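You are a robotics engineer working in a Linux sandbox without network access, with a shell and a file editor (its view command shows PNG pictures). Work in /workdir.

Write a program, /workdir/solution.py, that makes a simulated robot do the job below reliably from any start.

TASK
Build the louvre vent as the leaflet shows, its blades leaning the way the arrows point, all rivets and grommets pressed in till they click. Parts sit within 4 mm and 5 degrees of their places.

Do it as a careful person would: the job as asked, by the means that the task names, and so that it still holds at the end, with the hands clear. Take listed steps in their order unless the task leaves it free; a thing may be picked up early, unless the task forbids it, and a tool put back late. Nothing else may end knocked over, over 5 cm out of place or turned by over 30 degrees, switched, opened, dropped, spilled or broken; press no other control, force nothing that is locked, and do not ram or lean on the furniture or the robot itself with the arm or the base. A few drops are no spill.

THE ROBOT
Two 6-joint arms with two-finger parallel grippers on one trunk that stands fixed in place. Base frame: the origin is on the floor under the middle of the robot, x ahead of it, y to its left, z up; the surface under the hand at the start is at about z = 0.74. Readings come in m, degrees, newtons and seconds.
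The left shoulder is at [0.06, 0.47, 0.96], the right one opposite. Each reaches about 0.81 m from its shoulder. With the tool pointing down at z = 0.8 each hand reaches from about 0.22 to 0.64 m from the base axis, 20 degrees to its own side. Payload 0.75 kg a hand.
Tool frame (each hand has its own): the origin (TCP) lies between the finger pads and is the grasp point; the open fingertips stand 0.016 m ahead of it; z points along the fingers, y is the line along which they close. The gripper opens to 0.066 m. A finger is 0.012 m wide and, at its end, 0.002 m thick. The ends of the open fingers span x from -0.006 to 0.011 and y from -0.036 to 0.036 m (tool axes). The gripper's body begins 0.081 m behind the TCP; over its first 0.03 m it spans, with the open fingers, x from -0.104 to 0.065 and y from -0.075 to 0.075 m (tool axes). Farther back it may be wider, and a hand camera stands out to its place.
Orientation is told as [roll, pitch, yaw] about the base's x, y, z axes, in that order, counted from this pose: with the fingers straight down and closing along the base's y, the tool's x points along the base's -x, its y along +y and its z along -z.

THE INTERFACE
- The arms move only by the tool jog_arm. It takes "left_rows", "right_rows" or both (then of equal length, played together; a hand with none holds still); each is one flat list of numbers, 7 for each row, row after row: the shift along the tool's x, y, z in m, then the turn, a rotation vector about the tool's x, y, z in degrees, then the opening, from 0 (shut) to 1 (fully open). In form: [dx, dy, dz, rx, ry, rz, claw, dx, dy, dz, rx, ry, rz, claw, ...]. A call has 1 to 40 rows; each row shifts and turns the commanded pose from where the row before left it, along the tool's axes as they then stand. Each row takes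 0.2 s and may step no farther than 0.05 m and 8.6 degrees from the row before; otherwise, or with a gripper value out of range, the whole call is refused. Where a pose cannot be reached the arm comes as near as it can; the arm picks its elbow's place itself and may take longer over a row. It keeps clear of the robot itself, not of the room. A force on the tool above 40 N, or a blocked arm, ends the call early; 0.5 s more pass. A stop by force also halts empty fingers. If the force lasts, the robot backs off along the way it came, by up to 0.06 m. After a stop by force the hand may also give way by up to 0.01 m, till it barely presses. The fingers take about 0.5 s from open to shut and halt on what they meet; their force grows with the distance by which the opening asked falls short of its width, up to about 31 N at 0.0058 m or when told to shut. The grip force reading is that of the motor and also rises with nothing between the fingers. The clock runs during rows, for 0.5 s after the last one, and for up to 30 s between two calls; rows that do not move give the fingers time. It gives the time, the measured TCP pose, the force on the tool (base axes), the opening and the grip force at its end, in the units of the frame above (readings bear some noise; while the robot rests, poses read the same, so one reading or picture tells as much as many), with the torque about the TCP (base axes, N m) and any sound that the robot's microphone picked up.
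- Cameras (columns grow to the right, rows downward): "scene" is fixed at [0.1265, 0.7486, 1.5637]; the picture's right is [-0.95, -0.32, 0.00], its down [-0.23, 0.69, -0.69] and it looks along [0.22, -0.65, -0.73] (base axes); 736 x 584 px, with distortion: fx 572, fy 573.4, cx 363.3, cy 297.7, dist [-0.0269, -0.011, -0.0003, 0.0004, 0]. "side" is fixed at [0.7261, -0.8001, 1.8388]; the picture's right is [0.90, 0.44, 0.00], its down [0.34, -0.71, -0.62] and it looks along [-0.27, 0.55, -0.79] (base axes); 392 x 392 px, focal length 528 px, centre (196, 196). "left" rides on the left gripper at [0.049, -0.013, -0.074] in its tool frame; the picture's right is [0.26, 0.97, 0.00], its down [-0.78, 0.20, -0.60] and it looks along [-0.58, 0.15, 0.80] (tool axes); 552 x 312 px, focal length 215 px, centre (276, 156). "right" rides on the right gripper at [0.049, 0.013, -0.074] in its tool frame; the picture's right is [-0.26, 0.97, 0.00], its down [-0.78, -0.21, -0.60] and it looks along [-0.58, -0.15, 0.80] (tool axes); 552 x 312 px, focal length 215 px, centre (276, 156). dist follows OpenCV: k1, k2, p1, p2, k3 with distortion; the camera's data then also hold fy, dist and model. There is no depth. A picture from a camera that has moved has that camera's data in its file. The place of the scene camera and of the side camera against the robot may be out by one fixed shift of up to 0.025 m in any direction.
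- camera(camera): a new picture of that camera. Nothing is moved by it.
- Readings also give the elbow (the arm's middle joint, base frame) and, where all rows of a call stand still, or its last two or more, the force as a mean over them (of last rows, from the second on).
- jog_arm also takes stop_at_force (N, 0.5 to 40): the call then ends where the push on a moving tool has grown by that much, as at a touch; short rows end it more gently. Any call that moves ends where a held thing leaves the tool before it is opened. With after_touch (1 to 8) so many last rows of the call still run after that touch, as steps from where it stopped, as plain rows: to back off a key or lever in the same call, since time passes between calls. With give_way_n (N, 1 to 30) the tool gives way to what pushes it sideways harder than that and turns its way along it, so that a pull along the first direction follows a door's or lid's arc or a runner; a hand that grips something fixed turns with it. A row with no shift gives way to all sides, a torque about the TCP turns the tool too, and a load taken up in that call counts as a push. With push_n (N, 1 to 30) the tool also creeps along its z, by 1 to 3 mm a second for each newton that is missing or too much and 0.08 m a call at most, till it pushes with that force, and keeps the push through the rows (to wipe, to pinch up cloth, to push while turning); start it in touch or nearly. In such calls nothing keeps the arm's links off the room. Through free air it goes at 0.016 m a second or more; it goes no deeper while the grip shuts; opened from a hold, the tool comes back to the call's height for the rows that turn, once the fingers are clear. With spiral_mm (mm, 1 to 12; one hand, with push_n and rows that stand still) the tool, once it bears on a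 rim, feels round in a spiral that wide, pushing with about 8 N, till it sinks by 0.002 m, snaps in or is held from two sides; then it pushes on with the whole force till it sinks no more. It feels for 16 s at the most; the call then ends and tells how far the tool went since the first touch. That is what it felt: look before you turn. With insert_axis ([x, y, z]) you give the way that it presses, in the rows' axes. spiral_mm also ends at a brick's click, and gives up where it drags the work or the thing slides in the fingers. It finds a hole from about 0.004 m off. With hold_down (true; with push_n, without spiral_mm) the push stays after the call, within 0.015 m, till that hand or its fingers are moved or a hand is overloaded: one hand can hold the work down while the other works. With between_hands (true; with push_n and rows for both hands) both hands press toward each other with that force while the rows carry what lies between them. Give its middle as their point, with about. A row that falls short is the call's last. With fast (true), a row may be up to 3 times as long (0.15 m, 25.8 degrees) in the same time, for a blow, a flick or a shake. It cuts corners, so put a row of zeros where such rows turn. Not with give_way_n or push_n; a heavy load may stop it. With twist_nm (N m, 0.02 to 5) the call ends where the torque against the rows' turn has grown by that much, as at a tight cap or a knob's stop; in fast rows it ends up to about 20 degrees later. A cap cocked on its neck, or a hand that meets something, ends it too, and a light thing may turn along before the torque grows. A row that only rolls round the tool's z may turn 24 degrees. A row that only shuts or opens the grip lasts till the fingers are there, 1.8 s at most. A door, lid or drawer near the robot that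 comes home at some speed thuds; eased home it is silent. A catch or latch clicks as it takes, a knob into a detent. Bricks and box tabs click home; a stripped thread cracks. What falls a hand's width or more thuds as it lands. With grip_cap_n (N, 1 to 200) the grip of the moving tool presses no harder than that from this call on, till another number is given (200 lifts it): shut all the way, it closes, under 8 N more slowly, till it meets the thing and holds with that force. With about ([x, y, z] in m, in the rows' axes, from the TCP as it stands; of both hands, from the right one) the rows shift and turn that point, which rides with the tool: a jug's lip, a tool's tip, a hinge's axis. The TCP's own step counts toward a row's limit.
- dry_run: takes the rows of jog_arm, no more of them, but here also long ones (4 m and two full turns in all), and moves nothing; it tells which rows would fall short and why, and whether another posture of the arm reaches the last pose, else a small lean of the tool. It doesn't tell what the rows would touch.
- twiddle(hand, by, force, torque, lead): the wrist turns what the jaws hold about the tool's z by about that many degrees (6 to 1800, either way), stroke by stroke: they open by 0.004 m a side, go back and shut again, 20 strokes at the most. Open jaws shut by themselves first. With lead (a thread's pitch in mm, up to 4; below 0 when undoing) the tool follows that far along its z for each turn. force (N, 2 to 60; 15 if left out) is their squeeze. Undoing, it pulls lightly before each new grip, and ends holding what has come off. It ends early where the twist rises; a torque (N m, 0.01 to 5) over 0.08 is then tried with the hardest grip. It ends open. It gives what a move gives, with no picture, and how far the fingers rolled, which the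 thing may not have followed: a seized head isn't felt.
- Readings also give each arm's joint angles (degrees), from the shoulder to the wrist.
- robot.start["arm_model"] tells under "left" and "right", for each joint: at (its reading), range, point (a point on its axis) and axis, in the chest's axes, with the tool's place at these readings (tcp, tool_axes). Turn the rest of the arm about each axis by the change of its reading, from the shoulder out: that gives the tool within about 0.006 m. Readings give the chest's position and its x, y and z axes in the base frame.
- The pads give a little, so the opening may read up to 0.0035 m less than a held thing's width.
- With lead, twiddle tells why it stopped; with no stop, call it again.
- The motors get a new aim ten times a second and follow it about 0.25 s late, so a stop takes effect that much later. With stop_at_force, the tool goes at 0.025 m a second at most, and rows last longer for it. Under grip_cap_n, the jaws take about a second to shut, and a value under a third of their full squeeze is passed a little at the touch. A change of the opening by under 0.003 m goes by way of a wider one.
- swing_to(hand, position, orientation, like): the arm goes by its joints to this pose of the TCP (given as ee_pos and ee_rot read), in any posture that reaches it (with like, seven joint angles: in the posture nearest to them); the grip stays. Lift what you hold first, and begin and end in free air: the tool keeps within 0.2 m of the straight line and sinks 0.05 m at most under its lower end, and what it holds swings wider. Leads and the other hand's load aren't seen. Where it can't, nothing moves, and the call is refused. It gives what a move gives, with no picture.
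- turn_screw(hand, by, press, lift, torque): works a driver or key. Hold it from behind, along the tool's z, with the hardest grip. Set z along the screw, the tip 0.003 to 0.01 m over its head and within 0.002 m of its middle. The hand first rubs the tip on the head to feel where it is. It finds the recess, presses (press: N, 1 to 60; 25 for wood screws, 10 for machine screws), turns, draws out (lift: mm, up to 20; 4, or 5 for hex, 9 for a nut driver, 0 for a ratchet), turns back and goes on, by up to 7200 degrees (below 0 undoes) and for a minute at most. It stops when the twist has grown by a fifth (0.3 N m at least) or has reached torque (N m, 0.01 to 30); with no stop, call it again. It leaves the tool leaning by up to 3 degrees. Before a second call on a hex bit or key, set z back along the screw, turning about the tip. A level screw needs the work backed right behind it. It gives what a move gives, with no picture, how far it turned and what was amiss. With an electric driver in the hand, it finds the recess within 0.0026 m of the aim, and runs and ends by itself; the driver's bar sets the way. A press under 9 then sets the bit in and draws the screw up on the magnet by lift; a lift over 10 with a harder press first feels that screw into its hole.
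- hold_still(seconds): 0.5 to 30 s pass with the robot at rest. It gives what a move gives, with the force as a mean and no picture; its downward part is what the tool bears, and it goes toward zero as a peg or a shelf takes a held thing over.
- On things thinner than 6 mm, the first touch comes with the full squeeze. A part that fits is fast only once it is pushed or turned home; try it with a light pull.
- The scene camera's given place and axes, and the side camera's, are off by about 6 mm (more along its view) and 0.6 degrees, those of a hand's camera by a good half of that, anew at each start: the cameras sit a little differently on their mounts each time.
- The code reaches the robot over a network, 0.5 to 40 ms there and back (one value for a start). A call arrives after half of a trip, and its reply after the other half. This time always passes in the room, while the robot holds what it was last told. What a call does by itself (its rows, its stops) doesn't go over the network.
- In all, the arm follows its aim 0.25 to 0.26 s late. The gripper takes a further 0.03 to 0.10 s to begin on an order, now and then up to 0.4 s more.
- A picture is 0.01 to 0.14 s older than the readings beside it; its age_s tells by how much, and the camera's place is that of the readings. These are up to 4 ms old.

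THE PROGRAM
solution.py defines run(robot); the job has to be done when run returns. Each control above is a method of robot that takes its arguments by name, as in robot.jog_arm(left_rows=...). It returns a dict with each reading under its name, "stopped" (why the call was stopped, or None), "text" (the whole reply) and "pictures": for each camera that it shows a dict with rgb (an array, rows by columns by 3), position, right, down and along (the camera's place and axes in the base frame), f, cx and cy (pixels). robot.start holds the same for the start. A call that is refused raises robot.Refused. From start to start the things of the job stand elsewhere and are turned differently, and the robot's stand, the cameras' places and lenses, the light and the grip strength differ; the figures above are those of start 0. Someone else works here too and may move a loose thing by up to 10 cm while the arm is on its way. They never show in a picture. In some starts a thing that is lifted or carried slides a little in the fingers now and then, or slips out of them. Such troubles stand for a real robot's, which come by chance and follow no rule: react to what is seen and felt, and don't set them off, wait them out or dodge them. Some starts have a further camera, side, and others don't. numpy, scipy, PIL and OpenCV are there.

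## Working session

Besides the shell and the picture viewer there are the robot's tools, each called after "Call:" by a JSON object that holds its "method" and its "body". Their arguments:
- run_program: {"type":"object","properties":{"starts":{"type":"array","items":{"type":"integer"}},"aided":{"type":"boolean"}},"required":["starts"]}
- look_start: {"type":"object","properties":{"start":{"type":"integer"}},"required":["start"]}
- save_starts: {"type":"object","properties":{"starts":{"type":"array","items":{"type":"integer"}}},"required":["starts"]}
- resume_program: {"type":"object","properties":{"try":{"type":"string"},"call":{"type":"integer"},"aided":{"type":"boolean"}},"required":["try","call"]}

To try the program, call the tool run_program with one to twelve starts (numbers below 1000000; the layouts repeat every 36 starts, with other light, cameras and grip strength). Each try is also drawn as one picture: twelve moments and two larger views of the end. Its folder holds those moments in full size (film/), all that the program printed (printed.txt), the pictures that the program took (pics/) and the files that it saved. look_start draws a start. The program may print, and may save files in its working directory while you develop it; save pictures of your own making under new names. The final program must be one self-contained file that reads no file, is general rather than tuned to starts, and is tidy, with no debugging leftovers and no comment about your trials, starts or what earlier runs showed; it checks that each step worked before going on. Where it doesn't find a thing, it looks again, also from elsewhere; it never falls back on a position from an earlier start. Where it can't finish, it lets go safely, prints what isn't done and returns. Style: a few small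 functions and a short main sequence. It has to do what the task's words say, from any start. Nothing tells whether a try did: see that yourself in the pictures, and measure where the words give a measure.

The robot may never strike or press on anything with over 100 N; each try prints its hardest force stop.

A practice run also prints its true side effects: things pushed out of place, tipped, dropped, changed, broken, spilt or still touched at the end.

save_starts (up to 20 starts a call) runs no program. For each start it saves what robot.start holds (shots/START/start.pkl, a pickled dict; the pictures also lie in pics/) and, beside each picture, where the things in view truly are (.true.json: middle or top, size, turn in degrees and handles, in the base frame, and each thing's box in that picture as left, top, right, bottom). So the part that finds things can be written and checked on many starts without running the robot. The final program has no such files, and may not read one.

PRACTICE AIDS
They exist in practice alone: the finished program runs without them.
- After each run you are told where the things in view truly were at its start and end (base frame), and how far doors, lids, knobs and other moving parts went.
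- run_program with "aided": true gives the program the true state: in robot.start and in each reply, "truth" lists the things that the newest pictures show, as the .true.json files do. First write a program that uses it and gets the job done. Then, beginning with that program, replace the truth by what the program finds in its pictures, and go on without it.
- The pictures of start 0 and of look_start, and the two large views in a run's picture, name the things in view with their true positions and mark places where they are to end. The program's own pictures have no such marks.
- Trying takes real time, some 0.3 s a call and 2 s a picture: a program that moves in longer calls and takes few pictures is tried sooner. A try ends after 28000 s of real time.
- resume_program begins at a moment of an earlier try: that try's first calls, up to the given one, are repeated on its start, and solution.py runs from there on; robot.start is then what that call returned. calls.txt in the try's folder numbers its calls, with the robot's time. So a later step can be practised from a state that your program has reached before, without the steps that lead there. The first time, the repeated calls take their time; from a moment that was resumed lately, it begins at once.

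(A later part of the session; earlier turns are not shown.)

```bash
cd /workdir && cat src/i_find.py src/k_main.py debug.py
```

```text
# ---------------------------------------------------------------- finding things

def viewpoints(arm, point, distance, slants, headings):
    """Poses of the hand from which its camera sees a point between the open fingers, at these slants and facing these ways."""
    camera = MOUNTS[arm.hand][:3, 3]
    spot = camera + distance * unit(FINGERTIP + 0.02 * Z - camera)
    return [hand_pose(point, toward, slant - 22, toward) @ pose(-spot * far) for far in (1, 1.3, 1.7, 2.2) for slant in slants for toward in headings]


def look_at(cell, point, distance, slant=7, aside=0):
    """Takes a picture of a point with the nearer hand's camera, slanting by at least so many degrees and turned aside if it can."""
    arm = min(cell.arms, key=lambda arm: np.linalg.norm(point - SHOULDERS[arm.hand]) - 0.03 * arm.side)
    outward = heading(point - SHOULDERS[arm.hand])
    poses = [T for headings in ([outward + aside] if aside else [0, outward], [outward])
             for T in viewpoints(arm, point, distance, range(slant, 75, 7), headings)]
    arm.claw = 1.0
    arm.travel(max(poses, key=lambda T: min(arm.margin(T), arm.room(T, FULL_OPENING) - 15, 5)))
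    arm.look()
    return arm.view


def watch(arm, point):
    """Brings a hand's camera to look in from its own side while the other hand works at a point."""
    def ease(T):
        apart = HAND_SHAPE.distance(carry(inv(arm.other().pose()) @ T, hand_points(FULL_OPENING))) / MM
        return min(arm.margin(T), arm.room(T, FULL_OPENING) - 25, apart - 50, 5)

    arm.claw, arm.parked = 1.0, False
    arm.move(max(viewpoints(arm, point, 0.28, (43, 50, 36, 57), -arm.side * np.array([95, 85, 105, 70, 55, 40])), key=ease))


def calibrate(arm):
    """Takes up a known pose and learns the camera's place on the hand from the fingers."""
    arm.swing(joints_for(arm.hand, hand_pose((0.36, arm.side * 0.17, 1.04), 0, 15)))
    view = View(arm)
    view.blocked[:] = False
    view.fit(finger_outline(arm.opening), lambda: inv(arm.mount.value))


def find_housing(cell, anchor):
    """Finds the housing, and with it the place of what it rides on: the table with the board, or the board alone."""
    places = flat_places(cell.board.pose(), (0.15, 0.2), range(-12, 13, 4))
    for (x, y), arm in itertools.product(((0.42, 0.1), (0.5, 0.15), (0.38, 0)), cell.arms):
        arm.travel(hand_pose((x, arm.side * y, 1.02), -arm.side * 20, 22, -arm.side * 40))
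        view = View(arm)
        quality, T = view.best_of(cell.housing.shape, view.likeliest(cell.housing.shape, places, 6), doubt_of([10, 10, 8], 3))
        if quality > FOUND:
            level = pose((*T[:2, 3], cell.board.pose()[2, 3]), turn(Z * heading(T[:3, 0]) * DEG))
            anchor.place.value = anchor.place.value @ inv(anchor.pose()) @ level @ inv(cell.housing.pose()) @ anchor.pose()
            anchor.loosen([25, 25, 0.1], [0.01, 0.01, 4])
            cell.belief.measure(lambda: view.place_of(cell.housing), inv(arm.eye()) @ T, doubt_of(2, 0.5))
            if view.locate():
                return
    raise Trouble("the housing was not found")


def orient(cell, thing, mark):
    """Tells which way round a thing lies that looks alike after half a turn, but for a mark at this place (mm) on it."""
    odds = 0
    for side, distance in ((1, 0.2), (-1, 0.2), (1, 0.15), (-1, 0.15)):
        view = look_at(cell, carry(thing.pose(), np.array(mark) * [side, side, 1] * MM), distance, 25)
        odds += view.sees(thing) * (view.odds(thing, np.eye(4)) - view.odds(thing, spin(Z, 180)))
        if abs(odds) > 8:
            break
    if odds < 0:
        thing.place.reset(thing.place.value @ spin(Z, 180), doubt_of([1, 1, 0.5], [0.2, 0.2, 0.4]))


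def rest_poses(cell, pin, eye, point):
    """How a pin may stand or lie on something, if its head is seen along the ray from the eye through the point."""
    half, board = pin.shape.height / 2, cell.board.pose()
    stances = [(np.eye(4), pin.shape.stem + half), (spin(X, 180), half)]
    stances += [(spin(Z, yaw) @ spin(Y, 90), pin.shape.radius) for yaw in range(0, 360, 20)]
    for level, (stance, height) in itertools.product((TABLE, 0, FOOT, PLATE), stances):
        head = eye + (point - eye) * (board[2, 3] + (level + height) * MM - eye[2]) / (point - eye)[2]
        foot = head - Z * height * MM
        if cell.clearance(np.array([foot - 2 * MM * Z]), [pin]) < 3 * MM and cell.clearance(np.array([foot + 4 * MM * Z]), [pin]) > 0:
            yield pose(head) @ stance @ at(0, 0, -half)


def level_doubt(T, mm, degrees):
    """The doubt of a part at the pose T, told along and about the room's axes."""
    return moved_doubt(pose(axes=T[:3, :3].T), doubt_of(mm, degrees))


def strays(view, pin):
    """Blobs of a pin's tint that no other pin accounts for."""
    eye = view.arm.eye()[:3, 3]
    known = [carry(other.pose(), Z * 5 * MM) - eye for other in view.cell.things if other.shape is pin.shape and not other.lost()]
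    return [point for point in view.blobs(*pin.kind.tint)
            if all(np.linalg.norm(np.cross(unit(point - eye), other)) > 11 * MM for other in known)]


def identify(cell, pin, point):
    """Has a close look at a blob from two sides, and takes it for the pin if it has its shape."""
    def fitted(T):
        return view.best_of(pin.shape, [T], level_doubt(T, [1.5, 1.5, 0.5], [0.5, 0.5, 7]), view.others(pin))

    view = look_at(cell, point, 0.14, 30, 30)
    near = [blob for blob in strays(view, pin) if np.linalg.norm(blob - point) < 0.03]
    if not near:
        return False
    point = min(near, key=lambda blob: np.linalg.norm(blob - point))
    fits = sorted([fitted(T) for T in rest_poses(cell, pin, view.arm.eye()[:3, 3], point)], key=lambda fit: -fit[0])
    fits = [fit for fit in fits[:8] if fit[0] > SEEN - 0.05]
    if not fits:
        return False
    view = look_at(cell, fits[0][1][:3, 3], 0.14, 30, -30)
    quality, T = max([((first + second) / 2, T) for first, T in fits for second, T in [fitted(T)]], key=lambda fit: fit[0])
    if quality > SEEN:
        ground = cell.board if cell.board.shape.distance(carry(inv(cell.board.pose()), [T[:3, 3] * [1, 1, 0] + Z * 0.747])) < 0 else cell.table
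        pin.hand_over(ground, level_doubt(T, [2, 2, 0.8], [0.5, 0.5, 5]), inv(ground.pose()) @ T)
        view.sees(pin)
    return quality > SEEN


def spot(view, part, point):
    """Looks in one picture for a part that rests on its foot, turned any way, near a point."""
    board = view.cell.board
    places = flat_places(pose((*point[:2], board.pose()[2, 3])), (0.12, 0.12), range(0, 180, 4))
    for twin in [other for other in view.cell.things if other.shape is part.shape and not other.lost()]:
        places = places[np.abs(carry(inv(twin.pose()), places[:, :3, 3])[:, 0]) > 0.012]
    poses, doubt = view.likeliest(part.shape, places, 3), doubt_of([5, 5, 3], [2, 2, 3])
    quality, T = view.best_of(part.shape, [T @ spin(Z, yaw) for T in poses for yaw in (0, 90, 180, 270)], doubt, view.others(part))
    if quality > FOUND:
        part.hand_over(board, doubt, inv(board.pose()) @ T)
        view.sees(part)


def seek(cell, *parts):
    """Finds what it can of some lost parts of one kind, looking first where they were last and then all over the work place."""
    first = np.r_[parts[0].pose()[:2, 3], cell.board.pose()[2, 3]]
    points = carry(cell.board.pose(), [(x, y, 0) for x in (-0.21, -0.08, 0.08) for y in (-0.28, 0.05, 0.36)])
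    for point in [first, *sorted(points, key=lambda point: np.linalg.norm(point - first))]:
        missing = [part for part in parts if part.lost()]
        if not missing:
            return
        view = look_at(cell, point, 0.36)
        if not missing[0].kind.is_pin:
            spot(view, missing[0], point)
            continue
        for blob in strays(view, missing[0])[:6]:
            if missing and identify(cell, missing[0], blob):
                missing.pop(0)


def find(cell, part):
    """Makes sure that a part's place is known."""
    if part.lost():
        seek(cell, part)
        if part.lost():
            raise Trouble(f"the {part.name} was not found")
        if part.kind is FRAME:
            orient(cell, part, (81, 0, 20))


# ---------------------------------------------------------------- the job

WORKING_DISTANCE = 0.463
CORNERS = ((1, -1), (-1, -1), (1, 1), (-1, 1))


def survey(cell):
    for arm in cell.arms:
        calibrate(arm)
    find_housing(cell, cell.table)
    orient(cell, cell.housing, (0, 118, FOOT))
    for arm in cell.arms:
        arm.travel(raised(cell.board.pose() @ hand_pose((-0.15, arm.side * 0.12, 0), -arm.side * 10, 15), 150))
        arm.look()
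    insist(cell, find, cell.frame)


def gather_rivets(cell, effort):
    """Stands the loose rivets that take less than this effort in the plate's holes, where they ride safely with the board."""
    insist(cell, seek, *cell.rivets)
    for rivet in cell.rivets:
        seats = free(cell, rivet, holes(cell))
        stowed = any(np.linalg.norm((seat.pose() - rivet.pose())[:3, 3]) < 3 * MM for seat in seats)
        if not stowed and not rivet.lost() and next_move(cell, rivet, seats).cost < effort:
            insist(cell, bring, rivet, seats)


def bring_kit_near(cell):
    """The housing's far side is out of reach, so the board is drawn towards the robot."""
    gather_rivets(cell, 60)
    insist(cell, slide_board, lambda: shift(min(WORKING_DISTANCE - cell.table.pose()[0, 3], 0)) @ cell.table.pose(), 9)
    gather_rivets(cell, NEVER)


def tilted(*steps):
    """Steps from shifts along x, y and z in mm and tilts about x and y in degrees."""
    return [at(x, y, z) @ spin(X, roll) @ spin(Y, pitch) for x, y, z, roll, pitch in steps]


def fit_grommets(cell):
    for grommet, (x, y) in zip(cell.grommets, CORNERS):
        insist(cell, bring, grommet, [Seat(cell.housing, at(x * 55, y * 122, FOOT), straight(9, 1), "snaps")])


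def fit_screen(cell):
    """The screen goes in by a corner. Its near edge is laid against a wall and then against the ribs, and the far edge follows."""
    steps = tilted((3, 2.5, 71, 3, -8), (3, 2.5, 62.5, 3, -8), (3, -2, 62.5, 3, -8), (3, -2, 56, 0, -8), (3, 0, 48, 0, -8),
                   (-2.5, 0, 48, 0, -8), (-2.5, 0, 36, 0, -8), (-2, 0, 24, 0, -8), (0, 0, 10, 0, 0), (0, 0, 1, 0, 0))
    insist(cell, bring, cell.screen, [Seat(cell.housing, at(0, 0, FOOT), steps, "watched")])


def fit_combs(cell):
    """A comb goes in clear of its wall, is laid against it and slides down behind the ribs."""
    for comb, side in zip(cell.combs, (-1, 1)):
        steps = [at(0, -side * inward, out) for out, inward in ((51.5, 2.5), (43, 2.5), (42, -0.5), (34, -0.5), (27, 0), (21.5, 0))]
        insist(cell, bring, comb, [Seat(cell.housing, at(0, side * 86, FOOT + 4.5) @ spin(Z, -90), steps, "watched")])
        cell.landmarks.append(comb)


def fit_blades(cell):
    """One end of a blade is lowered into a slot's mouth and laid against the wall. The other end follows, and it slides down."""
    slant = spin(Y, -SLOT_LEAN)
    steps = tilted((-19.4, 2.5, 37.5, 2.5, 0), (-18.9, 2.5, 28.4, 2.5, 0), (-18.9, -1.5, 28.4, 2.5, 0), (-18.9, -1.5, 24.5, 0, 0))
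    steps += straight(25, 19, 13, way=slant[:3, 2])
    for blade, slot in zip(cell.blades, (2, 1, 0, 5, 4, 3)):
        right, left = [comb.place.value[:3, 3] for comb in cell.combs]
        between = pose((left + right) * [0.5, 0, 0.5]) @ spin(Z, heading(left - right) - 90)
        insist(cell, bring, blade, [Seat(cell.housing, between @ at(-49 + 23.95 * slot, 0, 19.2) @ slant, steps, "watched")])


def fit_frame(cell):
    """The frame's skirt is hooked over one corner of the housing and drawn against both walls there, and then the frame is levelled."""
    cell.frame.loosen([4, 4, 1], [1, 1, 2])
    steps = tilted((-2.5, -2.5, 23, 2.5, -3), (-2.5, -2.5, 13.8, 2.5, -3), (-2.5, 2, 13.8, 2.5, -3), (-2.5, 2, 8.5, 0, -3),
                   (2, 0.7, 8.5, 0, -3), (1.8, 0.3, 5, 0, 0), (0, 0, 4.5, 0, 0), (0, 0, 3, 0, 0))
    insist(cell, bring, cell.frame, [Seat(cell.housing, at(0, 0, RIM - 9), steps, "watched")])
    cell.landmarks[2:] = [cell.frame]


def fit_rivets(cell):
    for rivet, (x, y) in zip(sorted(cell.rivets, key=lambda rivet: rivet.pose()[1, 3]), CORNERS):
        insist(cell, bring, rivet, [Seat(cell.frame, at(x * 94, y * 62, 12), straight(15, 7, 3, 0), "snaps")])


def clear_away(cell):
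    """Lets go of everything, returns the board to its place and draws the hands back."""
    clear_hands(cell)
    insist(cell, slide_board, cell.table.pose, 8)
    for arm in cell.arms:
        arm.park()


STEPS = [survey, bring_kit_near, fit_grommets, fit_screen, fit_combs, fit_blades, fit_frame, fit_rivets]


def run(robot):
    cell = Cell(robot)
    for steps in (STEPS, [clear_away]):
        for done, step in enumerate(steps):
            try:
                step(cell)
            except Trouble as trouble:
                print(f"Not done, because {trouble}:", ", ".join(left.__name__.replace("_", " ") for left in steps[done:]))
                break


# ================================================================ development hooks
import pickle, time, traceback
np.set_printoptions(precision=1, suppress=True, linewidth=220)
LOG, TXT, FITS, NP, CAP = [], [], [], [0], 2100
def say(*a):
    TXT.append(' '.join(str(x) for x in a))
def show6(e): return np.r_[e[:3] * 1e3, e[3:] / DEG].round(1)
class Spy:
    def __init__(s, robot): s.r = robot; s.start = robot.start; s.Refused = robot.Refused; s.n = 0; s.truth = robot.start.get('truth'); s.t = 0
    def __getattr__(s, name):
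        def call(**k):
            s.n += 1
            if s.t > CAP: raise SystemError('time cap')
            try: r = getattr(s.r, name)(**k)
            except s.r.Refused as e: say('REFUSED', s.n, name, e); LOG.append((name, k, str(e))); raise
            LOG.append((name, k, {a: (b if a != 'pictures' else {c: {u: v for u, v in p.items() if u != 'rgb'} for c, p in b.items()}) for a, b in r.items()}))
            s.t = r.get('t', s.t)
            if name == 'camera': NP[0] += 1; s.truth = r.get('truth')
            else:
                extra = [l for l in r['text'].split('\n') if not l.startswith(('t:', 'left_', 'right_', 'chest', 'left joints', 'right joints'))]
                if extra or r['stopped']: say(f'  ! call {s.n} t{s.t}', r['stopped'], ' | '.join(extra)[:300])
            return r
        return call
_fit, _match, _view, QS = View.fit, match, View.__init__, []
def match(*a):
    r = _match(*a); QS.append(r[2]); return r
def view_init(self, arm): _view(self, arm); self.number = NP[0]
View.__init__ = view_init
def fit(self, shape, function, others=(), loose=()):
    QS.clear(); a = function(); ok = _fit(self, shape, function, others, loose); b = function()
    name = next((t.name for t in self.cell.things if t.shape is shape), 'all')
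    wide = ok and len(QS) > 1 and QS[1] > max(0.6, QS[0] + 0.11); q = QS[1] if wide else QS[0]
    FITS.append((self.number, self.arm.hand, name, q, a, b, self.arm.opening, self.arm.mount.value, None))
    if q > 0: say(f'    pic {self.number} {self.arm.hand[0]} {name} ' + ('WIDE ' if wide else '') + 'q' + '/'.join(f'{x:.2f}' for x in QS), show6(gap(a, b)))
    return ok
View.fit = fit
_best = View.best_of
def best_of(self, shape, poses, doubt, others=()):
    q, T = _best(self, shape, poses, doubt, others)
    if q > 0.5 or len(poses) > 1: say(f'    best pic {NP[0]} q{q:.2f}', None if T is None else (T[:3, 3] * 1e3, T[:3, 2].round(1), round(heading(T[:3, 0]))))
    return q, T
View.best_of = best_of
SPY = []
def stamp(): return f'[call {SPY[0].n} t{SPY[0].t:.0f}]'
def traced(name, before=None, after=None):
    f = globals()[name]
    def g(*a, **k):
        if before: say(name, stamp(), before(*a, **k))
        try: r = f(*a, **k)
        except Trouble as e:
            if not hasattr(e, 'told'): e.told = 1; say('TROUBLE', stamp(), name, e)
            raise
        if after: say(name + ' ->', stamp(), after(r, *a, **k))
        return r
    globals()[name] = g
def lean_of(T): return round(np.arccos(np.clip(-T[2, 2], -1, 1)) / DEG)
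traced('next_move', None, lambda m, cell, part, seats: f'{part.name} NO PLAN' if m.arm is None else f'{part.name} {m.arm.hand} cost {m.cost:.1f} lean {lean_of(part.pose() @ m.grasp.pose)}>{lean_of(m.seat.pose() @ m.turn @ m.grasp.pose)} from {(inv(cell.board.pose()) @ part.pose())[:3, 3] * 1e3} to {m.seat.place[:3, 3] * 1e3} final {m.seat in seats}')
traced('take_hold', None, lambda r, arm, thing, grasp: f'{r} {thing.name} opening {arm.opening * 1e3:.1f} err {show6(gap(thing.pose() @ grasp.pose, arm.pose()))} q {arm.q / DEG}')
traced('seek', lambda cell, *p: p[0].name, lambda r, cell, *p: [((inv(cell.board.pose()) @ x.pose())[:3, 3] * 1e3).round().tolist() + [round(float(x.pose()[2, 2]), 1), round(heading(x.pose()[:3, 0]))] for x in p])
traced('next_leg', None, lambda r, cell, goal: f'{r[0].hand} rail {r[1].pose[:3, 3] * 1e3} leg {r[2] * 1e3} left {show6(gap(cell.board.pose(), goal))}')
traced('pull', None, lambda r, arm, way: f'{r * 1e3} F {arm.force}')
traced('slide_board', None, lambda r, cell, goal, w: f'{show6(gap(cell.board.pose(), goal()))} board {cell.board.pose()[:3,3]*1e3} {heading(cell.board.pose()[:3,0]):.1f}')
traced('sits', None, lambda r, move, part: f'{r} {part.name} {show6(gap(move.seat.pose() @ move.turn, part.pose()))}')
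traced('orient', None, lambda r, cell, thing, mark: f'{thing.name} {heading(thing.pose()[:3,0]):.0f}')
traced('thumb', lambda *a: '')
traced('cramped', None, lambda r, move: f'{r} {show6(gap(move.grasp.pose, inv(move.arm.held.place.value)))}')
for n in ('pick', 'put', 'press', 'find_housing', 'bring', 'slide_board'): traced(n)
for n in ('recover', 'put_back'): traced(n, lambda *a: '')
_lag, _advance, _odds, MOVE = lag, advance, View.odds, []
def miss_of(move, step):
    A, B = move.seat.pose(step), move.arm.held.pose() @ inv(move.turn); R = move.seat.carrier.pose()[:3, :3]
    return np.r_[(B - A)[:3, 3] @ R * 1e3, A[:3, :3] @ gap(A, B)[3:] @ R / DEG].round(1)
def lag(part, T, way):
    r = _lag(part, T, way); move, step = MOVE
    if move.arm.held is None: say(f'  sitlag {r:.1f}'); return r
    say(f'  at {np.linalg.norm(step[:3, 3]) * 1e3:.0f} lag {r:.1f}', miss_of(move, step), 'F', move.arm.force.round()); return r
def advance(move, step):
    aside = step @ inv(move.seat.steps[1])
    if abs(aside[2, 3]) < 1e-5 and np.abs(aside[:3, 3]).max() < 0.0022 and np.abs(aside[:3, :3] - np.eye(3)).max() < 1e-4:
        say('  lined', stamp(), miss_of(move, move.seat.steps[0]), 'aside', aside[:2, 3] * 1e3, 'waist', round(heading(move.arm.pose()[:3, 3] - SHOULDERS[move.arm.hand])))
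    MOVE[:] = move, step; return _advance(move, step)
def odds(self, thing, turned):
    r = _odds(self, thing, turned); say(f'    odds {r:.1f}'); return r
View.odds = odds
def truth_of(cell, thing, centre):
    p = carry(thing.pose(), np.array(centre) * MM)
    T = [t for t in cell.robot.truth or [] if thing.name in t['name']]
    if T:
        t = min(T, key=lambda t: np.linalg.norm(t['centre'] - p)); say('  truth', thing.name, (t['centre'] - p) * 1e3, t['yaw'], t['tilt'])
_print = print
def print(*a): say('PRINT', *a); _print(*a)
def guarded(main):
    def run(robot):
        t0 = time.process_time(); spy = Spy(robot); SPY[:] = [spy]
        try: main(spy)
        except Exception: say(traceback.format_exc()[-900:]); print(traceback.format_exc()[-120:])
        open('log.txt', 'w').write('\n'.join(TXT) + '\n')
        pickle.dump(({k: v for k, v in robot.start.items() if k != 'pictures'}, LOG, FITS), open('log.pkl', 'wb'))
        print('calls', spy.n, 'pics', NP[0], 'sim', spy.t, 'cpu', round(time.process_time() - t0))
    return run
```

```bash
cd /workdir && cat src/j_hold.py; cat ed.py build.py
```

```text
# ---------------------------------------------------------------- choosing a grasp

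GAPE, NEVER, TRIES = 10, 1000, 14
Move = namedtuple("Move", "cost arm grasp seat turn")


def strain(arm, T):
    """What it costs the joints to take a pose and to come to it from above."""
    if T[2, 2] > -0.3:
        return NEVER
    margin = min(arm.margin(T), arm.margin(raised(T, 30)))
    awkward = abs(arm.joints(T)[5]) / 2 + 5 * abs(T[2, 1]) + 60 * max(0, T[2, 2] + 0.6)
    return NEVER if margin < 0 else max(0, 12 - margin) ** 2 / 12 + awkward


def easiest(arm, poses, opening, ignore):
    """The cost and the number of the best of some poses for the hand."""
    costs, best = [strain(arm, T) for T in poses], (NEVER, 0)
    for k in np.argsort(costs):
        if costs[k] >= best[0]:
            break
        room = arm.room(raised(poses[k], 3), opening * MM, ignore)
        best = min(best, (costs[k] + max(0, 4 - room) * 2 if room > 1 else NEVER, k))
    return best


def plan(cell, part, start, seats):
    """The cheapest way to take a part from the pose start to one of the seats with one grasp. Grasps that failed cost more."""
    turns, best = part.kind.turns, Move(NEVER, None, None, None, None)
    for grasp, arm in itertools.product(part.kind.grasps, cell.arms):
        if grasp.cost >= best.cost:
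            break
        taking, first = easiest(arm, [start @ T @ grasp.pose for T in turns], grasp.width + GAPE, [part])
        taking += 4 * part.tried[arm, grasp.cost]
        for seat in seats if grasp.cost + taking < best.cost else ():
            goal = seat.pose(seat.steps[-1])
            placing, last = easiest(arm, [goal @ T @ grasp.pose for T in turns], grasp.width + 4, [part])
            cost = grasp.cost + taking + placing + seat.cost
            if cost < best.cost:
                best = Move(cost, arm, grasp._replace(pose=turns[first] @ grasp.pose), seat, turns[last] @ inv(turns[first]))
    return best


def holes(cell):
    """The rivets' holes in the kit's plate."""
    return [Seat(cell.board, at(-150, 189.9 + 55 * k, PLATE), straight(15, 7, 3, 0)) for k in range(4)]


def free(cell, part, seats):
    return [seat for seat in seats if cell.clearance(raised(seat.pose(), 16)[None, :3, 3], [part]) > 14 * MM]


def rests(cell, part):
    """Free places where a part can be set down to be taken anew."""
    def rest(place, cost=0):
        return Seat(cell.board, place, straight(5, 0.5), "rough", cost)

    if not part.kind.is_pin:
        places = {SCREEN: [at(-186, 0, 46.5)], FRAME: [at(10, 275, 0) @ spin(Z, yaw) for yaw in (0, 90, -90)]}
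        return [rest(place) for place in places.get(part.kind, ())]
    shape, upright = part.shape, part.pose()[2, 2]
    spots = [at(x, y, 0) for x, y in ((-180, 125), (-180, -130), (-70, 180), (10, 290), (20, -285))]
    spots = [spot @ spin(Z, heading((cell.board.pose() @ spot)[:3, 3] - SHOULDERS["left" if spot[1, 3] > 0 else "right"])) for spot in spots]
    lying = [rest(spot @ at(0, 0, shape.radius) @ spin(Z, yaw) @ spin(Y, 90), 8) for spot in spots for yaw in (180, 0, 90, -90)]
    standing = [rest(spot @ at(0, 0, shape.stem), 2 if part.kind is GROMMET else 8) for spot in spots[:2]]
    return free(cell, part, lying * int(upright < 0.5) + (standing + holes(cell) * (part.kind is RIVET)) * int(upright > -0.5))


def next_move(cell, part, seats):
    """Plans the move to a seat or, where that is much easier, to a resting place on the way."""
    best = plan(cell, part, part.pose(), seats)
    for rest in rests(cell, part) if best.cost > 12 else ():
        first = plan(cell, part, part.pose(), [rest])
        if first.cost + 5 < best.cost:
            cost = first.cost + min(plan(cell, part, rest.pose(), seats).cost, 100) + 5
            best = first._replace(cost=cost) if cost < best.cost else best
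    return best


# ---------------------------------------------------------------- picking up and putting down

def take_hold(arm, thing, grasp):
    """Shuts the fingers on a thing, steering by the hand's camera. Tells whether they hold it."""
    def over(mm):
        return raised(thing.pose() @ grasp.pose, mm)

    arm.claw = (grasp.width + GAPE) * MM / FULL_OPENING
    arm.travel(over(55))
    for height, within in ((55, 6), (22, 2.5)):
        arm.settle(over(height), within)
        if not arm.look(thing):
            return False
        arm.settle(over(height), within / 1.5)
    arm.glide(over(0), 0.03)
    arm.settle(over(0), 1.0, 4)
    arm.grip(0)
    return grips(arm, grasp)


def grips(arm, grasp):
    return abs(arm.opening / MM - grasp.width + 1) < min(2.5, grasp.width / 2.1)


def pick(arm, part, grasp):
    if not take_hold(arm, part, grasp):
        part.lose(arm.cell)
        raise Trouble(f"the {part.name} is not where it was")
    arm.held, arm.undo = part, Move(0, arm, grasp, Seat(part.carrier, part.place.value, straight(5, 0.5), "rough"), np.eye(4))
    place = inv(arm.pose()) @ part.pose()
    part.hand_over(arm, moved_doubt(inv(place) @ pose(FINGERTIP), doubt_of([1, 0.6, 1], [1.2, 2, 1])), place)
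    arm.glide(raised(arm.pose(), 20), 0.04)


def observe(move):
    """Looks at the seat and at the held part, which may have slid between the fingers. Tells whether both were seen."""
    arm, part, carrier = move.arm, move.arm.held, move.seat.carrier
    if not grips(arm, move.grasp):
        raise Trouble(f"the {part.name} slipped out of the hand")
    slide = moved_doubt(inv(part.place.value) @ pose(FINGERTIP), doubt_of([0.6, 0.05, 0.6], [0.1, 1.2, 0.1]))
    part.place.fade(1, slide)
    eyes = [arm] if arm.other().parked else [arm.other(), arm]
    seat_seen = any([eye.look(carrier) for eye in eyes])
    edge_on = part.kind is BLADE and len(eyes) > 1
    return any([eye.view.sees(part, (part.place, 50 * slide)) for eye in eyes[:2 - edge_on]]) and (seat_seen or move.seat.manner == "rough")


def tool_for(move, step):
    """The hand's pose that holds the part at a step on its way into the seat."""
    return move.seat.pose(step) @ move.turn @ inv(move.arm.held.place.value)


def lag(part, T, way):
    """By how many mm a part's worst corner lies short of the pose T, or beside it."""
    points = part.shape.surface()
    misses = (carry(part.pose(), points) - carry(T, points)) / MM
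    return max((misses @ way).max(), 0.75 * np.linalg.norm(np.cross(misses, way), axis=1).max())


def advance(move, step):
    """Moves the held part on by a step, with a light push if need be. Tells whether it got there without catching."""
    arm, seat, T = move.arm, move.seat, tool_for(move, step)
    for force in (0, 3):
        arm.glide(T, 0.02, push=-seat.way() * force)
        if seat.manner == "watched":
            observe(move)
        if lag(arm.held, seat.pose(step) @ move.turn, seat.way()) < 2.8:
            return True
    return False


def cramped(move):
    """Tells whether the part has slid so far between the fingers that the hand no longer fits at the seat."""
    arm, part = move.arm, move.arm.held
    slid = gap(move.grasp.pose, inv(part.place.value)) / np.repeat([4 * MM, 5 * DEG], 3)
    return np.abs(slid).max() > 1 and easiest(arm, [tool_for(move, move.seat.steps[-1])], move.grasp.width + 4, [part])[0] >= NEVER


def enter(move):
    """Lines the held part up and moves it in. Where it catches, it is lifted and tried again a little aside."""
    arm, seat, first = move.arm, move.seat, move.seat.steps[0]
    arm.travel(raised(tool_for(move, first), 18))
    if seat.manner == "watched":
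        watch(arm.other(), seat.pose(first)[:3, 3])
    observe(move)
    for attempt in range(TRIES):
        aside = at(*0.5 * np.sqrt(attempt) * np.array([np.cos(2.4 * attempt), np.sin(2.4 * attempt)]), 0)
        if cramped(move):
            raise Trouble(f"the {arm.held.name} has slid between the fingers")
        arm.settle(raised(tool_for(move, first), 1), 2)
        if not observe(move):
            raise Trouble(f"the {arm.held.name} is not seen over its place")
        arm.settle(tool_for(move, aside @ first), 0.8)
        for count, step in enumerate(seat.steps[1:], 1):
            if not advance(move, aside @ step):
                break
        else:
            return
        for step in reversed(seat.steps[:count]):
            arm.glide(tool_for(move, aside @ step), 0.04, push=np.zeros(3))
    raise Trouble(f"the {arm.held.name} does not go in")


def press(move, T, forces, snaps):
    """Pushes toward the seat at a pose, harder and harder, till the count of snaps has risen, and then eases off."""
    arm, way = move.arm, move.seat.way()
    for force in forces:
        if arm.cell.snaps <= snaps:
            arm.glide(T, 0.03, push=-way * force)
    arm.glide(arm.pose(), push=-way)


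def release(move):
    """Opens the fingers a little, draws them back and opens them wider."""
    arm, part = move.arm, move.arm.held
    expect(move, part)
    arm.held = None
    arm.grip(move.grasp.width + 5)
    arm.glide(pose(move.seat.way() * 30 * MM) @ arm.pose())
    arm.claw = (move.grasp.width + 25) * MM / FULL_OPENING
    arm.glide(raised(arm.pose(), 12))


def expect(move, part):
    """Takes a part to have dropped into its seat."""
    fall = np.linalg.norm(move.seat.steps[-1][:3, 3]) / MM
    part.hand_over(move.seat.carrier, doubt_of([1, 1, 1 + fall / 5], [1, 1, 0.7]), move.seat.place @ move.turn)
    move.arm.cell.jolt()


def thumb(move, part, T, forces, snaps):
    """Presses a part home with the shut fingertips. The hand would hold it there at the pose T."""
    def back(mm):
        return pose(move.seat.way() * mm * MM) @ T

    arm = move.arm
    expect(move, part)
    top = next(mm for mm in range(3, 60) if part.shape.distance(carry(inv(part.pose()) @ back(mm), hand_points(0))) > 0)
    arm.grip(0)
    arm.travel(back(top + 25))
    arm.settle(back(top + 5 + np.linalg.norm(move.seat.steps[-1][:3, 3]) / MM), 1.2)
    press(move, back(top - 1), forces, snaps)
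    arm.claw = 0.2
    arm.glide(back(top + 35))


def sits(move, part):
    """Tells whether a part is seen in its seat, from where a hand is or else from above."""
    def seated(view):
        return view.sees(part) and lag(part, move.seat.pose() @ move.turn, move.seat.way()) < 4

    eye = move.arm if move.arm.other().parked else move.arm.other()
    eye.look(part.carrier)
    return seated(eye.view) or seated(look_at(eye.cell, part.pose()[:3, 3], 0.2))


def put(move):
    arm, part, cell, manner, snaps = move.arm, move.arm.held, move.arm.cell, move.seat.manner, move.arm.cell.snaps
    enter(move)
    home = tool_for(move, np.eye(4))
    if manner == "snaps":
        press(move, home, (5, 10, 16), snaps)
    release(move)
    if manner == "snaps" and cell.snaps <= snaps:
        thumb(move, part, home, (5, 12, 20, 28), snaps)
        if cell.snaps <= snaps:
            raise Trouble(f"the {part.name} does not click")
    if not sits(move, part) and manner in ("plain", "watched"):
        thumb(move, part, home, (3,), snaps)
        if not sits(move, part):
            raise Trouble(f"the {part.name} does not sit in its place")


def bring(cell, part, seats):
    """Brings a part to one of the seats, by way of resting places if need be."""
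    find(cell, part)
    for _ in range(5):
        move = next_move(cell, part, seats)
        if move.cost >= NEVER:
            break
        part.tried[move.arm, move.grasp.cost] += 1
        pick(move.arm, part, move.grasp)
        put(move)
        part.tried.clear()
        if move.seat in seats:
            return
    raise Trouble(f"the {part.name} could not be brought to its place")


# ---------------------------------------------------------------- when something goes amiss

def put_back(arm):
    """Sets the held part down where it was taken from. If it hangs askew, the ground levels it."""
    move, part = arm.undo, arm.held
    slid = carry(inv(part.place.value), FINGERTIP) - carry(move.grasp.pose, FINGERTIP)
    part.place.value = inv(pose(slid) @ move.grasp.pose)
    arm.glide(raised(arm.pose(), 50))
    arm.travel(raised(tool_for(move, np.eye(4)), 60))
    for height in (45, 20):
        arm.look()
        arm.settle(raised(tool_for(move, np.eye(4)), height), 1.2)
    arm.glide(tool_for(move, move.seat.steps[-1]), 0.02, push=np.zeros(3))
    release(move)


def clear_hands(cell):
    for arm in cell.arms:
        if arm.held and grips(arm, arm.undo.grasp):
            put_back(arm)
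        elif arm.held:
            arm.held.lose(cell)
            arm.held = None
        if arm.pose()[2, 3] < 0.9:
            arm.grip(arm.opening / MM + 5)
            arm.glide(raised(arm.pose(), 30))


def recover(cell):
    """Empties and lifts the hands, and makes sure of the board's place."""
    clear_hands(cell)
    if not look_at(cell, cell.housing.pose()[:3, 3], 0.3).sees(cell.housing):
        find_housing(cell, cell.board)


def insist(cell, step, *arguments):
    """Does a step, and begins it anew when it goes amiss."""
    for attempt in range(5):
        try:
            if attempt:
                recover(cell)
            return step(cell, *arguments)
        except Trouble as trouble:
            print(f"{trouble}; that was attempt {attempt + 1}")
            last = trouble
    raise last


# ---------------------------------------------------------------- sliding the board

SWERVE = 0.85
RAILS = [Grasp(grasp_at((x, side * 54.7, 6), lean), 14, cost) for x, lean, cost in ((-185, 0, 0), (-223, 20, 3)) for side in (-1, 1)]


def pull(arm, way):
    """Moves the gripped board along a level way, learning the force that it takes. Tells how far it went."""
    start, push, count = arm.pose(), 14 * unit(way), int(np.linalg.norm(way) / 0.008) + 1
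    for share in np.r_[np.arange(1, count + 1) / count, 1]:
        goal = pose(way * share) @ start
        arm.glide(goal, 0.04, push)
        push = np.clip(push + 800 * (goal - arm.pose())[:3, 3], [-26, -10, -4], [26, 10, 4])
    arm.relax()
    return (arm.pose() - start)[:3, 3] * [1, 1, 0]


def next_leg(cell, goal):
    """The arm, the rail and the way for the next stretch. Each rail turns the board a little, so they are used by turns."""
    way, askew, legs = (goal - cell.board.pose())[:3, 3], gap(cell.board.pose(), goal)[5], []
    riding = [thing for thing in cell.things if thing is cell.board or thing.carrier not in (None, cell.table)]
    for arm, rail in itertools.product(cell.arms, RAILS):
        mends = -np.sign(rail.pose[1, 3] * way[0]) * askew / SWERVE
        length = np.clip((abs(way[0]) + mends) / 2 + 0.004, min(0.02, abs(way[0])), min(0.07, abs(way[0])))
        leg, T = np.array([np.sign(way[0]) * length, np.clip(way[1], -0.05 * length, 0.05 * length), 0]), cell.board.pose() @ rail.pose
        cost = rail.cost + sum(easiest(arm, [end], rail.width + GAPE, ignore)[0] for end, ignore in ((T, []), (pose(leg) @ T, riding)))
        legs.append((cost - 300 * mends, arm, rail, leg))
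    cost, *leg = min(legs, key=lambda leg: leg[0])
    if cost > NEVER / 2:
        raise Trouble("no hand can slide the board")
    return leg


def slide_board(cell, goal, within):
    """Slides the board, with all that is on it, by the rails of its comb rack, to within so many mm of the pose goal()."""
    board = cell.board
    for _ in range(10):
        if abs(goal()[0, 3] - board.pose()[0, 3]) < within * MM:
            return
        arm, rail, leg = next_leg(cell, goal())
        if not take_hold(arm, board, rail):
            raise Trouble("the board was not gripped")
        moved, hold = pull(arm, leg), pose(rail.pose[:3, 3])
        arm.grip(rail.width + GAPE)
        swerve = hold @ spin(Z, -np.sign(hold[1, 3]) * SWERVE * moved[0] / DEG) @ inv(hold)
        board.place.value = inv(cell.table.pose()) @ pose(moved) @ board.pose() @ swerve
        board.loosen([2.5, 2.5, 0.1], [0.02, 0.02, 1.2], hold)
        arm.glide(raised(arm.pose(), 50))
        arm.claw = 1.0
        arm.move(raised(board.pose() @ grasp_at((-120, rail.pose[1, 3] / MM, 0), 20), 170))
        arm.look(board)
    raise Trouble("the board does not slide")
import re
class F:
    def __init__(s,n): import glob; s.p=glob.glob(f'/workdir/src/{n}_*.py')[0] if len(n)==1 else n; s.s=open(s.p).read()
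    def __enter__(s): return s
    def __exit__(s,t,*a):
        if t is None: open(s.p,'w').write(s.s)
    def rep(s,a,b):
        assert s.s.count(a)==1,(s.s.count(a),a); s.s=s.s.replace(a,b)
    def span(s,name,indent=''):
        m=re.search(r'^%s(def|class) %s\b.*?(?=\n\n%s|\n?\Z)'%(indent,name,r'\n' if not indent else r'(?:\n|    def )'),s.s,re.S|re.M); assert m,name; return m.span()
    def fn(s,name,new,indent=''):
        a,b=s.span(name,indent)
        if not new: s.s=s.s[:a].rstrip('\n')+s.s[b:]
        else: s.s=s.s[:a]+new.strip('\n')+s.s[b:]
    def me(s,name,new): s.fn(name,new,'    ')
import glob,sys
core=''.join(open(f).read() for f in sorted(glob.glob('/workdir/src/*.py')))
if __name__=='__main__':
    s=core
    if len(sys.argv)>1: s+=open('/workdir/debug.py').read()+(open(sys.argv[1]).read() if sys.argv[1]!='dev' else '')+'\nrun = guarded(run)\n'
    compile(s,'solution.py','exec');open('/workdir/solution.py','w').write(s);print(len(s.split('\n')),'lines')
```

```bash
cd /workdir && cat replay.py t26.py t28.py fake.py dv.py; ls tmp/*.pkl; ls runs | tail -30
```

```text
# replay.py run... : replays a try with its own program and records every fit's inputs in tmp/rec_RUN.pkl
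import sys,pickle,glob,cv2,numpy as np,time
class End(BaseException): pass
def replay(run):
    d=f'/workdir/runs/{run}';start,LOG,FITS=pickle.load(open(d+'/log.pkl','rb'))
    pics=[f for f in sorted(glob.glob(d+'/pics/*.png'),key=lambda f:int(f.split('/')[-1].split('_')[0])) if not f.split('/')[-1].startswith('000_')]
    src=open(d+'/solution.py').read();src=src[:src.index('# ======')]
    G={};exec(src,G);G['print']=lambda *a:0
    class R:
        class Refused(Exception): pass
        n=p=0
        def __getattr__(s,name):
            def call(**k):
                if s.n>=len(LOG) or LOG[s.n][0]!=name: raise End
                r=LOG[s.n][2];s.n+=1
                if isinstance(r,str): raise s.Refused(r)
                if name=='camera':
                    r=dict(r,pictures={c:dict(p,rgb=cv2.imread(pics[s.p])[:,:,::-1].copy()) for c,p in r['pictures'].items()});s.p+=1
                return r
            return call
    robot=R();robot.start=start;REC=[];V=G['View'];_fit,_init=V.fit,V.__init__
    def init(self,arm): _init(self,arm);self.number=robot.p
    def fit(self,shape,function,others=(),slack=()):
        b=self.cell.belief;prior,slopes=b.linearise(function);k=G['doubt_of'](0.2,0.1)
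        things=self.cell.things;name=next((t.name for t in things if t.shape is shape),'all')
        T=[(t.name,self.place_of(t),getattr(t.carrier,'name',getattr(t.carrier,'hand',None)),t in self.cell.landmarks) for t in things]
        rec=dict(pic=self.number,file=pics[self.number-1],hand=self.arm.hand,name=name,prior=prior,tight=slopes@b.doubt@slopes.T+k,wide=slopes@b.widened(slack)@slopes.T+k if slack else None,
                 flexed=slopes@b.widened([(self.arm.flex,G['doubt_of'](3,.5))])@slopes.T+k,things=T,other=G['inv'](self.arm.eye())@self.arm.other().pose(),mount=self.arm.mount.value,opening=self.arm.opening,eye=self.arm.eye())
        rec['ok']=_fit(self,shape,function,others,slack);rec['post']=function();REC.append(rec);return rec['ok']
    V.fit,V.__init__=fit,init;t=time.time()
    try: G['run'](robot)
    except End: pass
    print(run,robot.n,'of',len(LOG),len(REC),round(time.time()-t),flush=True);pickle.dump(REC,open(f'/workdir/tmp/rec_{run}.pkl','wb'))
for run in sys.argv[1:]: replay(run)
exec(open('t25.py').read().split("if __name__")[0])
ims=[]
for a in sys.argv[1:]:
    run,n=a.split(':');n=int(n)
    r=[r for r in pickle.load(open(f'tmp/rec_{run}.pkl','rb')) if r['pic']==n and r['name']=='all'][0];row=[x for x in pickle.load(open(f'tmp/loc_{run}.pkl','rb')) if x[0]==n][0]
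    print(a,[(x[0].round(4),round(x[1],2)) for x in row[2:]])
    im=draw(rgb_of(r['file']),[(whole(r,1),row[5][3])],finger_mask(r['mount'],r['opening']),s=1.7,gamma=.7);cv2.putText(im,a,(3,14),0,.5,(0,255,255));ims.append(im)
sheet(ims,2)
# benchmark of searches
exec(open('t25.py').read().split("if __name__")[0])
import collections,os
rng=np.random.default_rng(1)
def cases():
    C=[]
    for run in('015_start91','015_start102','015_start74','015_start97'):
        REC=pickle.load(open(f'tmp/rec_{run}.pkl','rb'))
        for name,k in(('all',14),('grommet',8),('rivet',8),('blade',40),('comb',20),('screen',10),('frame',15)):
            R=[r for r in REC if r['name']==name and r['ok'] and (name!='all' or r['wide'] is not None)]
            for i in rng.permutation(len(R))[:k]:
                r=R[i];r=dict(r,prior=r['prior']);D=r['wide'] if r['wide'] is not None else r['flexed']
                if name=='all': S=whole(r,1)
                else:
                    me=min((j for j,t in enumerate(r['things']) if t[0]==name),key=lambda j:np.abs(r['things'][j][1]-r['prior']).max())
                    S=in_sight(SH[name],r['post'],[(SH[m],P) for j,(m,P,_,_) in enumerate(r['things']) if j!=me and len(SH[m].edges)]+[(HAND_SHAPE,r['other'])])
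                for rep in range(3): C.append((name,r['file'],finger_mask(r['mount'],r['opening']),S,r['post']@nudge(np.linalg.cholesky(D)@rng.standard_normal(6)),D,r['post']))
    return C
C=cases();old=Probes.search
def swarm_with(blurs,first=2500,keep=50,kids=14,prior0=1):
    def search(self,start,doubt,random):
        root,stiffness=np.linalg.cholesky(doubt),np.linalg.inv(doubt);sight=(self.jacobian.T*self.weight)@self.jacobian/self.weight.sum();ends=[]
        for share in blurs:
            swarm,blur=random.standard_normal((first,6))@root.T,self.reach*share
            while True:
                blur=max(blur,.45);table=cv2.GaussianBlur(cv2.dilate(self.evidence,np.ones((1,2*int(blur)+1))),(0,0),blur+.3,sigmaY=1e-3)
                m=.3*self.score(swarm,table)-.5*(swarm@stiffness*swarm).sum(1)*(1 if blur<.5 else prior0);o=np.argsort(-m);best=swarm[o[:keep]]
                if blur<.5: ends.append((m[o[0]],best[0]));break
                step=np.linalg.cholesky(np.linalg.inv(4*stiffness+3*sight/blur**2))
                swarm,blur=np.r_[best,np.repeat(best,kids,0)+random.standard_normal((keep*kids,6))@step.T],blur*.72
        return max(ends,key=lambda e:e[0])[1]
    return search
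def climbers(share=.12,first=2000,cut=.6,least=30,rate=.75,prior0=.3):
    def search(self,start,doubt,random):
        stiffness=np.linalg.inv(doubt);swarm=random.standard_normal((first,6))@np.linalg.cholesky(doubt).T;blur=max(self.reach*share,1.)
        across=np.arange(4*self.reach+1)/2-self.reach;odds=np.exp(self.evidence)*(self.evidence>0);rows=np.arange(self.count);W=self.jacobian.T*self.weight
        while True:
            smooth=lambda a:cv2.GaussianBlur(a,(0,0),2*blur,sigmaY=1e-3,borderType=cv2.BORDER_CONSTANT)
            mass=smooth(odds);pull=(smooth(odds*across)-mass*across)/(mass+.15/blur);table=np.log(.4+mass*blur)
            gain=np.linalg.solve(stiffness*blur**2*4+W@self.jacobian*.6,W)
            spots=lambda:np.clip(2*(swarm@self.jacobian.T+self.reach)+.5,0,4*self.reach).astype(int)
            swarm=swarm+pull[rows,spots()]@gain.T
            m=.3*table[rows,spots()]@self.weight-.5*(swarm@stiffness*swarm).sum(1)*(1 if blur<.6 else prior0)
            swarm=swarm[np.argsort(-m)[:max(least,int(len(swarm)*cut))]]
            if blur<.6: return swarm[0]
            blur*=rate
    return search
V=eval(sys.argv[1]);R=collections.defaultdict(list);TT=collections.Counter()
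for name,file,bl,S,prior,D,post in C:
    im=edge_image(rgb_of(file));row=[]
    for k,v in V.items():
        Probes.search=v;t=time.process_time();T,after,q=match(im,bl,S,prior,D);TT[k]+=time.process_time()-t;m=merit(im,bl,S,T,prior,D,after);row.append(m[0]-m[1]/.3)
    m=merit(im,bl,S,post,prior,D,D);top=max(row+[m[0]-m[1]/.3]);R[name].append([top-x>5+.08*abs(top) for x in row])
print(list(V),[round(TT[k]/len(C),3) for k in V])
for k,v in R.items(): print(k,len(v),np.sum(v,0))
# offline stand-in: ideal arms, perfect sight. Checks code paths, clearances, reach and time.
src=open('offl.py').read();exec(src[:src.index('OUT=[]')])
class Fake:
    Refused=RuntimeError
    def __init__(s,start):
        s.start=start;s.t=0;s.n=0;s.cmd={};s.open={'left':.066,'right':.066};s.low=[];s.cell=None
        s.T={h:pose(start[h+'_ee_pos'],Rotation.from_euler('xyz',start[h+'_ee_rot'],degrees=True).as_matrix()@DOWN) for h in s.open}
    def reply(s,text=''):
        r={'stopped':None,'text':text}
        for h,T in s.T.items(): r.update({h+'_ee_pos':T[:3,3],h+'_ee_rot':Rotation.from_matrix(T[:3,:3]@DOWN).as_euler('xyz',degrees=True),h+'_opening':s.open[h],h+'_wrist_force':[0,0,0]})
        return r
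    def go(s,h):
        q=joints_for(h,s.cmd[h]);q=q+sag(h,q+sag(h,q));p=joints_for(h,s.T[h]);s.T[h]=chain(h,np.clip(p,q-FRICTION,q+FRICTION))[0]
    def swing_to(s,hand,position,orientation,like):
        s.cmd[hand]=pose(position,Rotation.from_euler('xyz',orientation,degrees=True).as_matrix()@DOWN);s.go(hand);s.t+=1.5;return s.reply()
    def jog_arm(s,**k):
        h='left' if 'left_rows' in k else 'right';s.n+=1;s.t+=.5;o='left' if h=='right' else 'right'
        for row in np.reshape(k[h+'_rows'],(-1,7)):
            s.cmd[h]=s.cmd[h]@nudge(np.r_[row[:3],row[3:6]*DEG]);s.go(h);s.open[h]=row[6]*FULL_OPENING;s.t+=.2
            s.low.append((HAND_SHAPE.distance(carry(inv(s.T[o])@s.T[h],hand_points(.06))),s.n))
        return s.reply()
class View:
    def __init__(s,arm): s.arm=arm;s.cell=arm.cell;PIC[0]+=1
    def locate(s): return True
    def sees(s,t,*a): return True
    def best_of(s,*a): return 0,None
    def odds(s,t,T): return 10*T[0,0]
PIC=[0]
def calibrate(arm): arm.swing(joints_for(arm.hand, hand_pose((0.36, arm.side * 0.17, 1.04), 0, 15)))
def find_housing(cell,a): pass
def seek(cell,*parts):
    for p in parts:
        if p.lost(): p.place.value=free(cell,p,holes(cell))[0].place
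def grips(arm,g): return True
def slide_board(cell,goal,w): cell.board.place.value=inv(cell.table.pose())@goal()
def lag(*a): return 0
_press=press
def press(move,T,forces,snaps): _press(move,T,forces[:1],snaps);move.arm.cell.snaps+=1
_watch=watch
def watch(arm,point):
    _watch(arm,point);e=arm.eye();d=point-e[:3,3];W.append(f'{arm.hand[0]}{np.linalg.norm(d)*100:.0f}/{np.arccos(-unit(d)[2])/DEG:.0f}/{heading(d):.0f}')
if __name__=='__main__':
  for s in map(int,sys.argv[1:]):
    cell=setup(s);f=Fake(cell.robot.start);cell.robot=f;Cell_=Cell;Cell=lambda r:cell;W=[];PIC[0]=0;t0=time.time()
    try: run(f)
    except Trouble as e: print('TROUBLE',e)
    Cell=Cell_;print(s,f'sim {f.t:.0f} calls {f.n} pics {PIC[0]} nearest hands {min(f.low)[0]*1e3:.0f}@{min(f.low)[1]} cpu {time.time()-t0:.0f}',' '.join(W),flush=True)
import pickle,glob,json,sys,time,build
exec(build.core)
np.set_printoptions(precision=2,suppress=True,linewidth=200)
_d=open('/workdir/dev.py').read();exec(_d[_d.index('def campose'):])
def load(run):
    d=f'/workdir/runs/{run}';start,LOG,FITS=pickle.load(open(d+'/log.pkl','rb'))
    pics=[f for f in sorted(glob.glob(d+'/pics/*.png'),key=lambda f:int(f.split('/')[-1].split('_')[0])) if not f.split('/')[-1].startswith('000_')]
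    return d,start,LOG,FITS,[None]+pics
def rgb_of(f): return cv2.imread(f)[:,:,::-1].copy()
def aims(LOG):
    A={}
    for n,(name,k,r) in enumerate(LOG):
        if isinstance(r,str): continue
        if name=='swing_to': A[k['hand']]=pose(k['position'],Rotation.from_euler('xyz',k['orientation'],degrees=True).as_matrix()@DOWN)
        for h in('left','right'):
            for row in np.reshape(k.get(h+'_rows',[]),(-1,7)): A[h]=A[h]@nudge(np.r_[row[:3],row[3:6]*DEG])
        yield n+1,name,k,r,dict(A)
tmp/it.pkl
tmp/loc_015_start74.pkl
tmp/loc_015_start91.pkl
tmp/loc_015_start97.pkl
tmp/q0.pkl
tmp/q6.pkl
tmp/rec_015_start102.pkl
tmp/rec_015_start74.pkl
tmp/rec_015_start75.pkl
tmp/rec_015_start80.pkl
tmp/rec_015_start91.pkl
tmp/rec_015_start97.pkl
013_start15
013_start22
013_start26
013_start3
013_start34
013_start8
014_start0
014_start13
014_start2
014_start22
014_start26
014_start3
014_start34
014_start47
014_start6
014_start61
014_start66
014_start8
015_start102
015_start74
015_start75
015_start78
015_start80
015_start82
015_start83
015_start85
015_start86
015_start91
015_start97
015_start98
```

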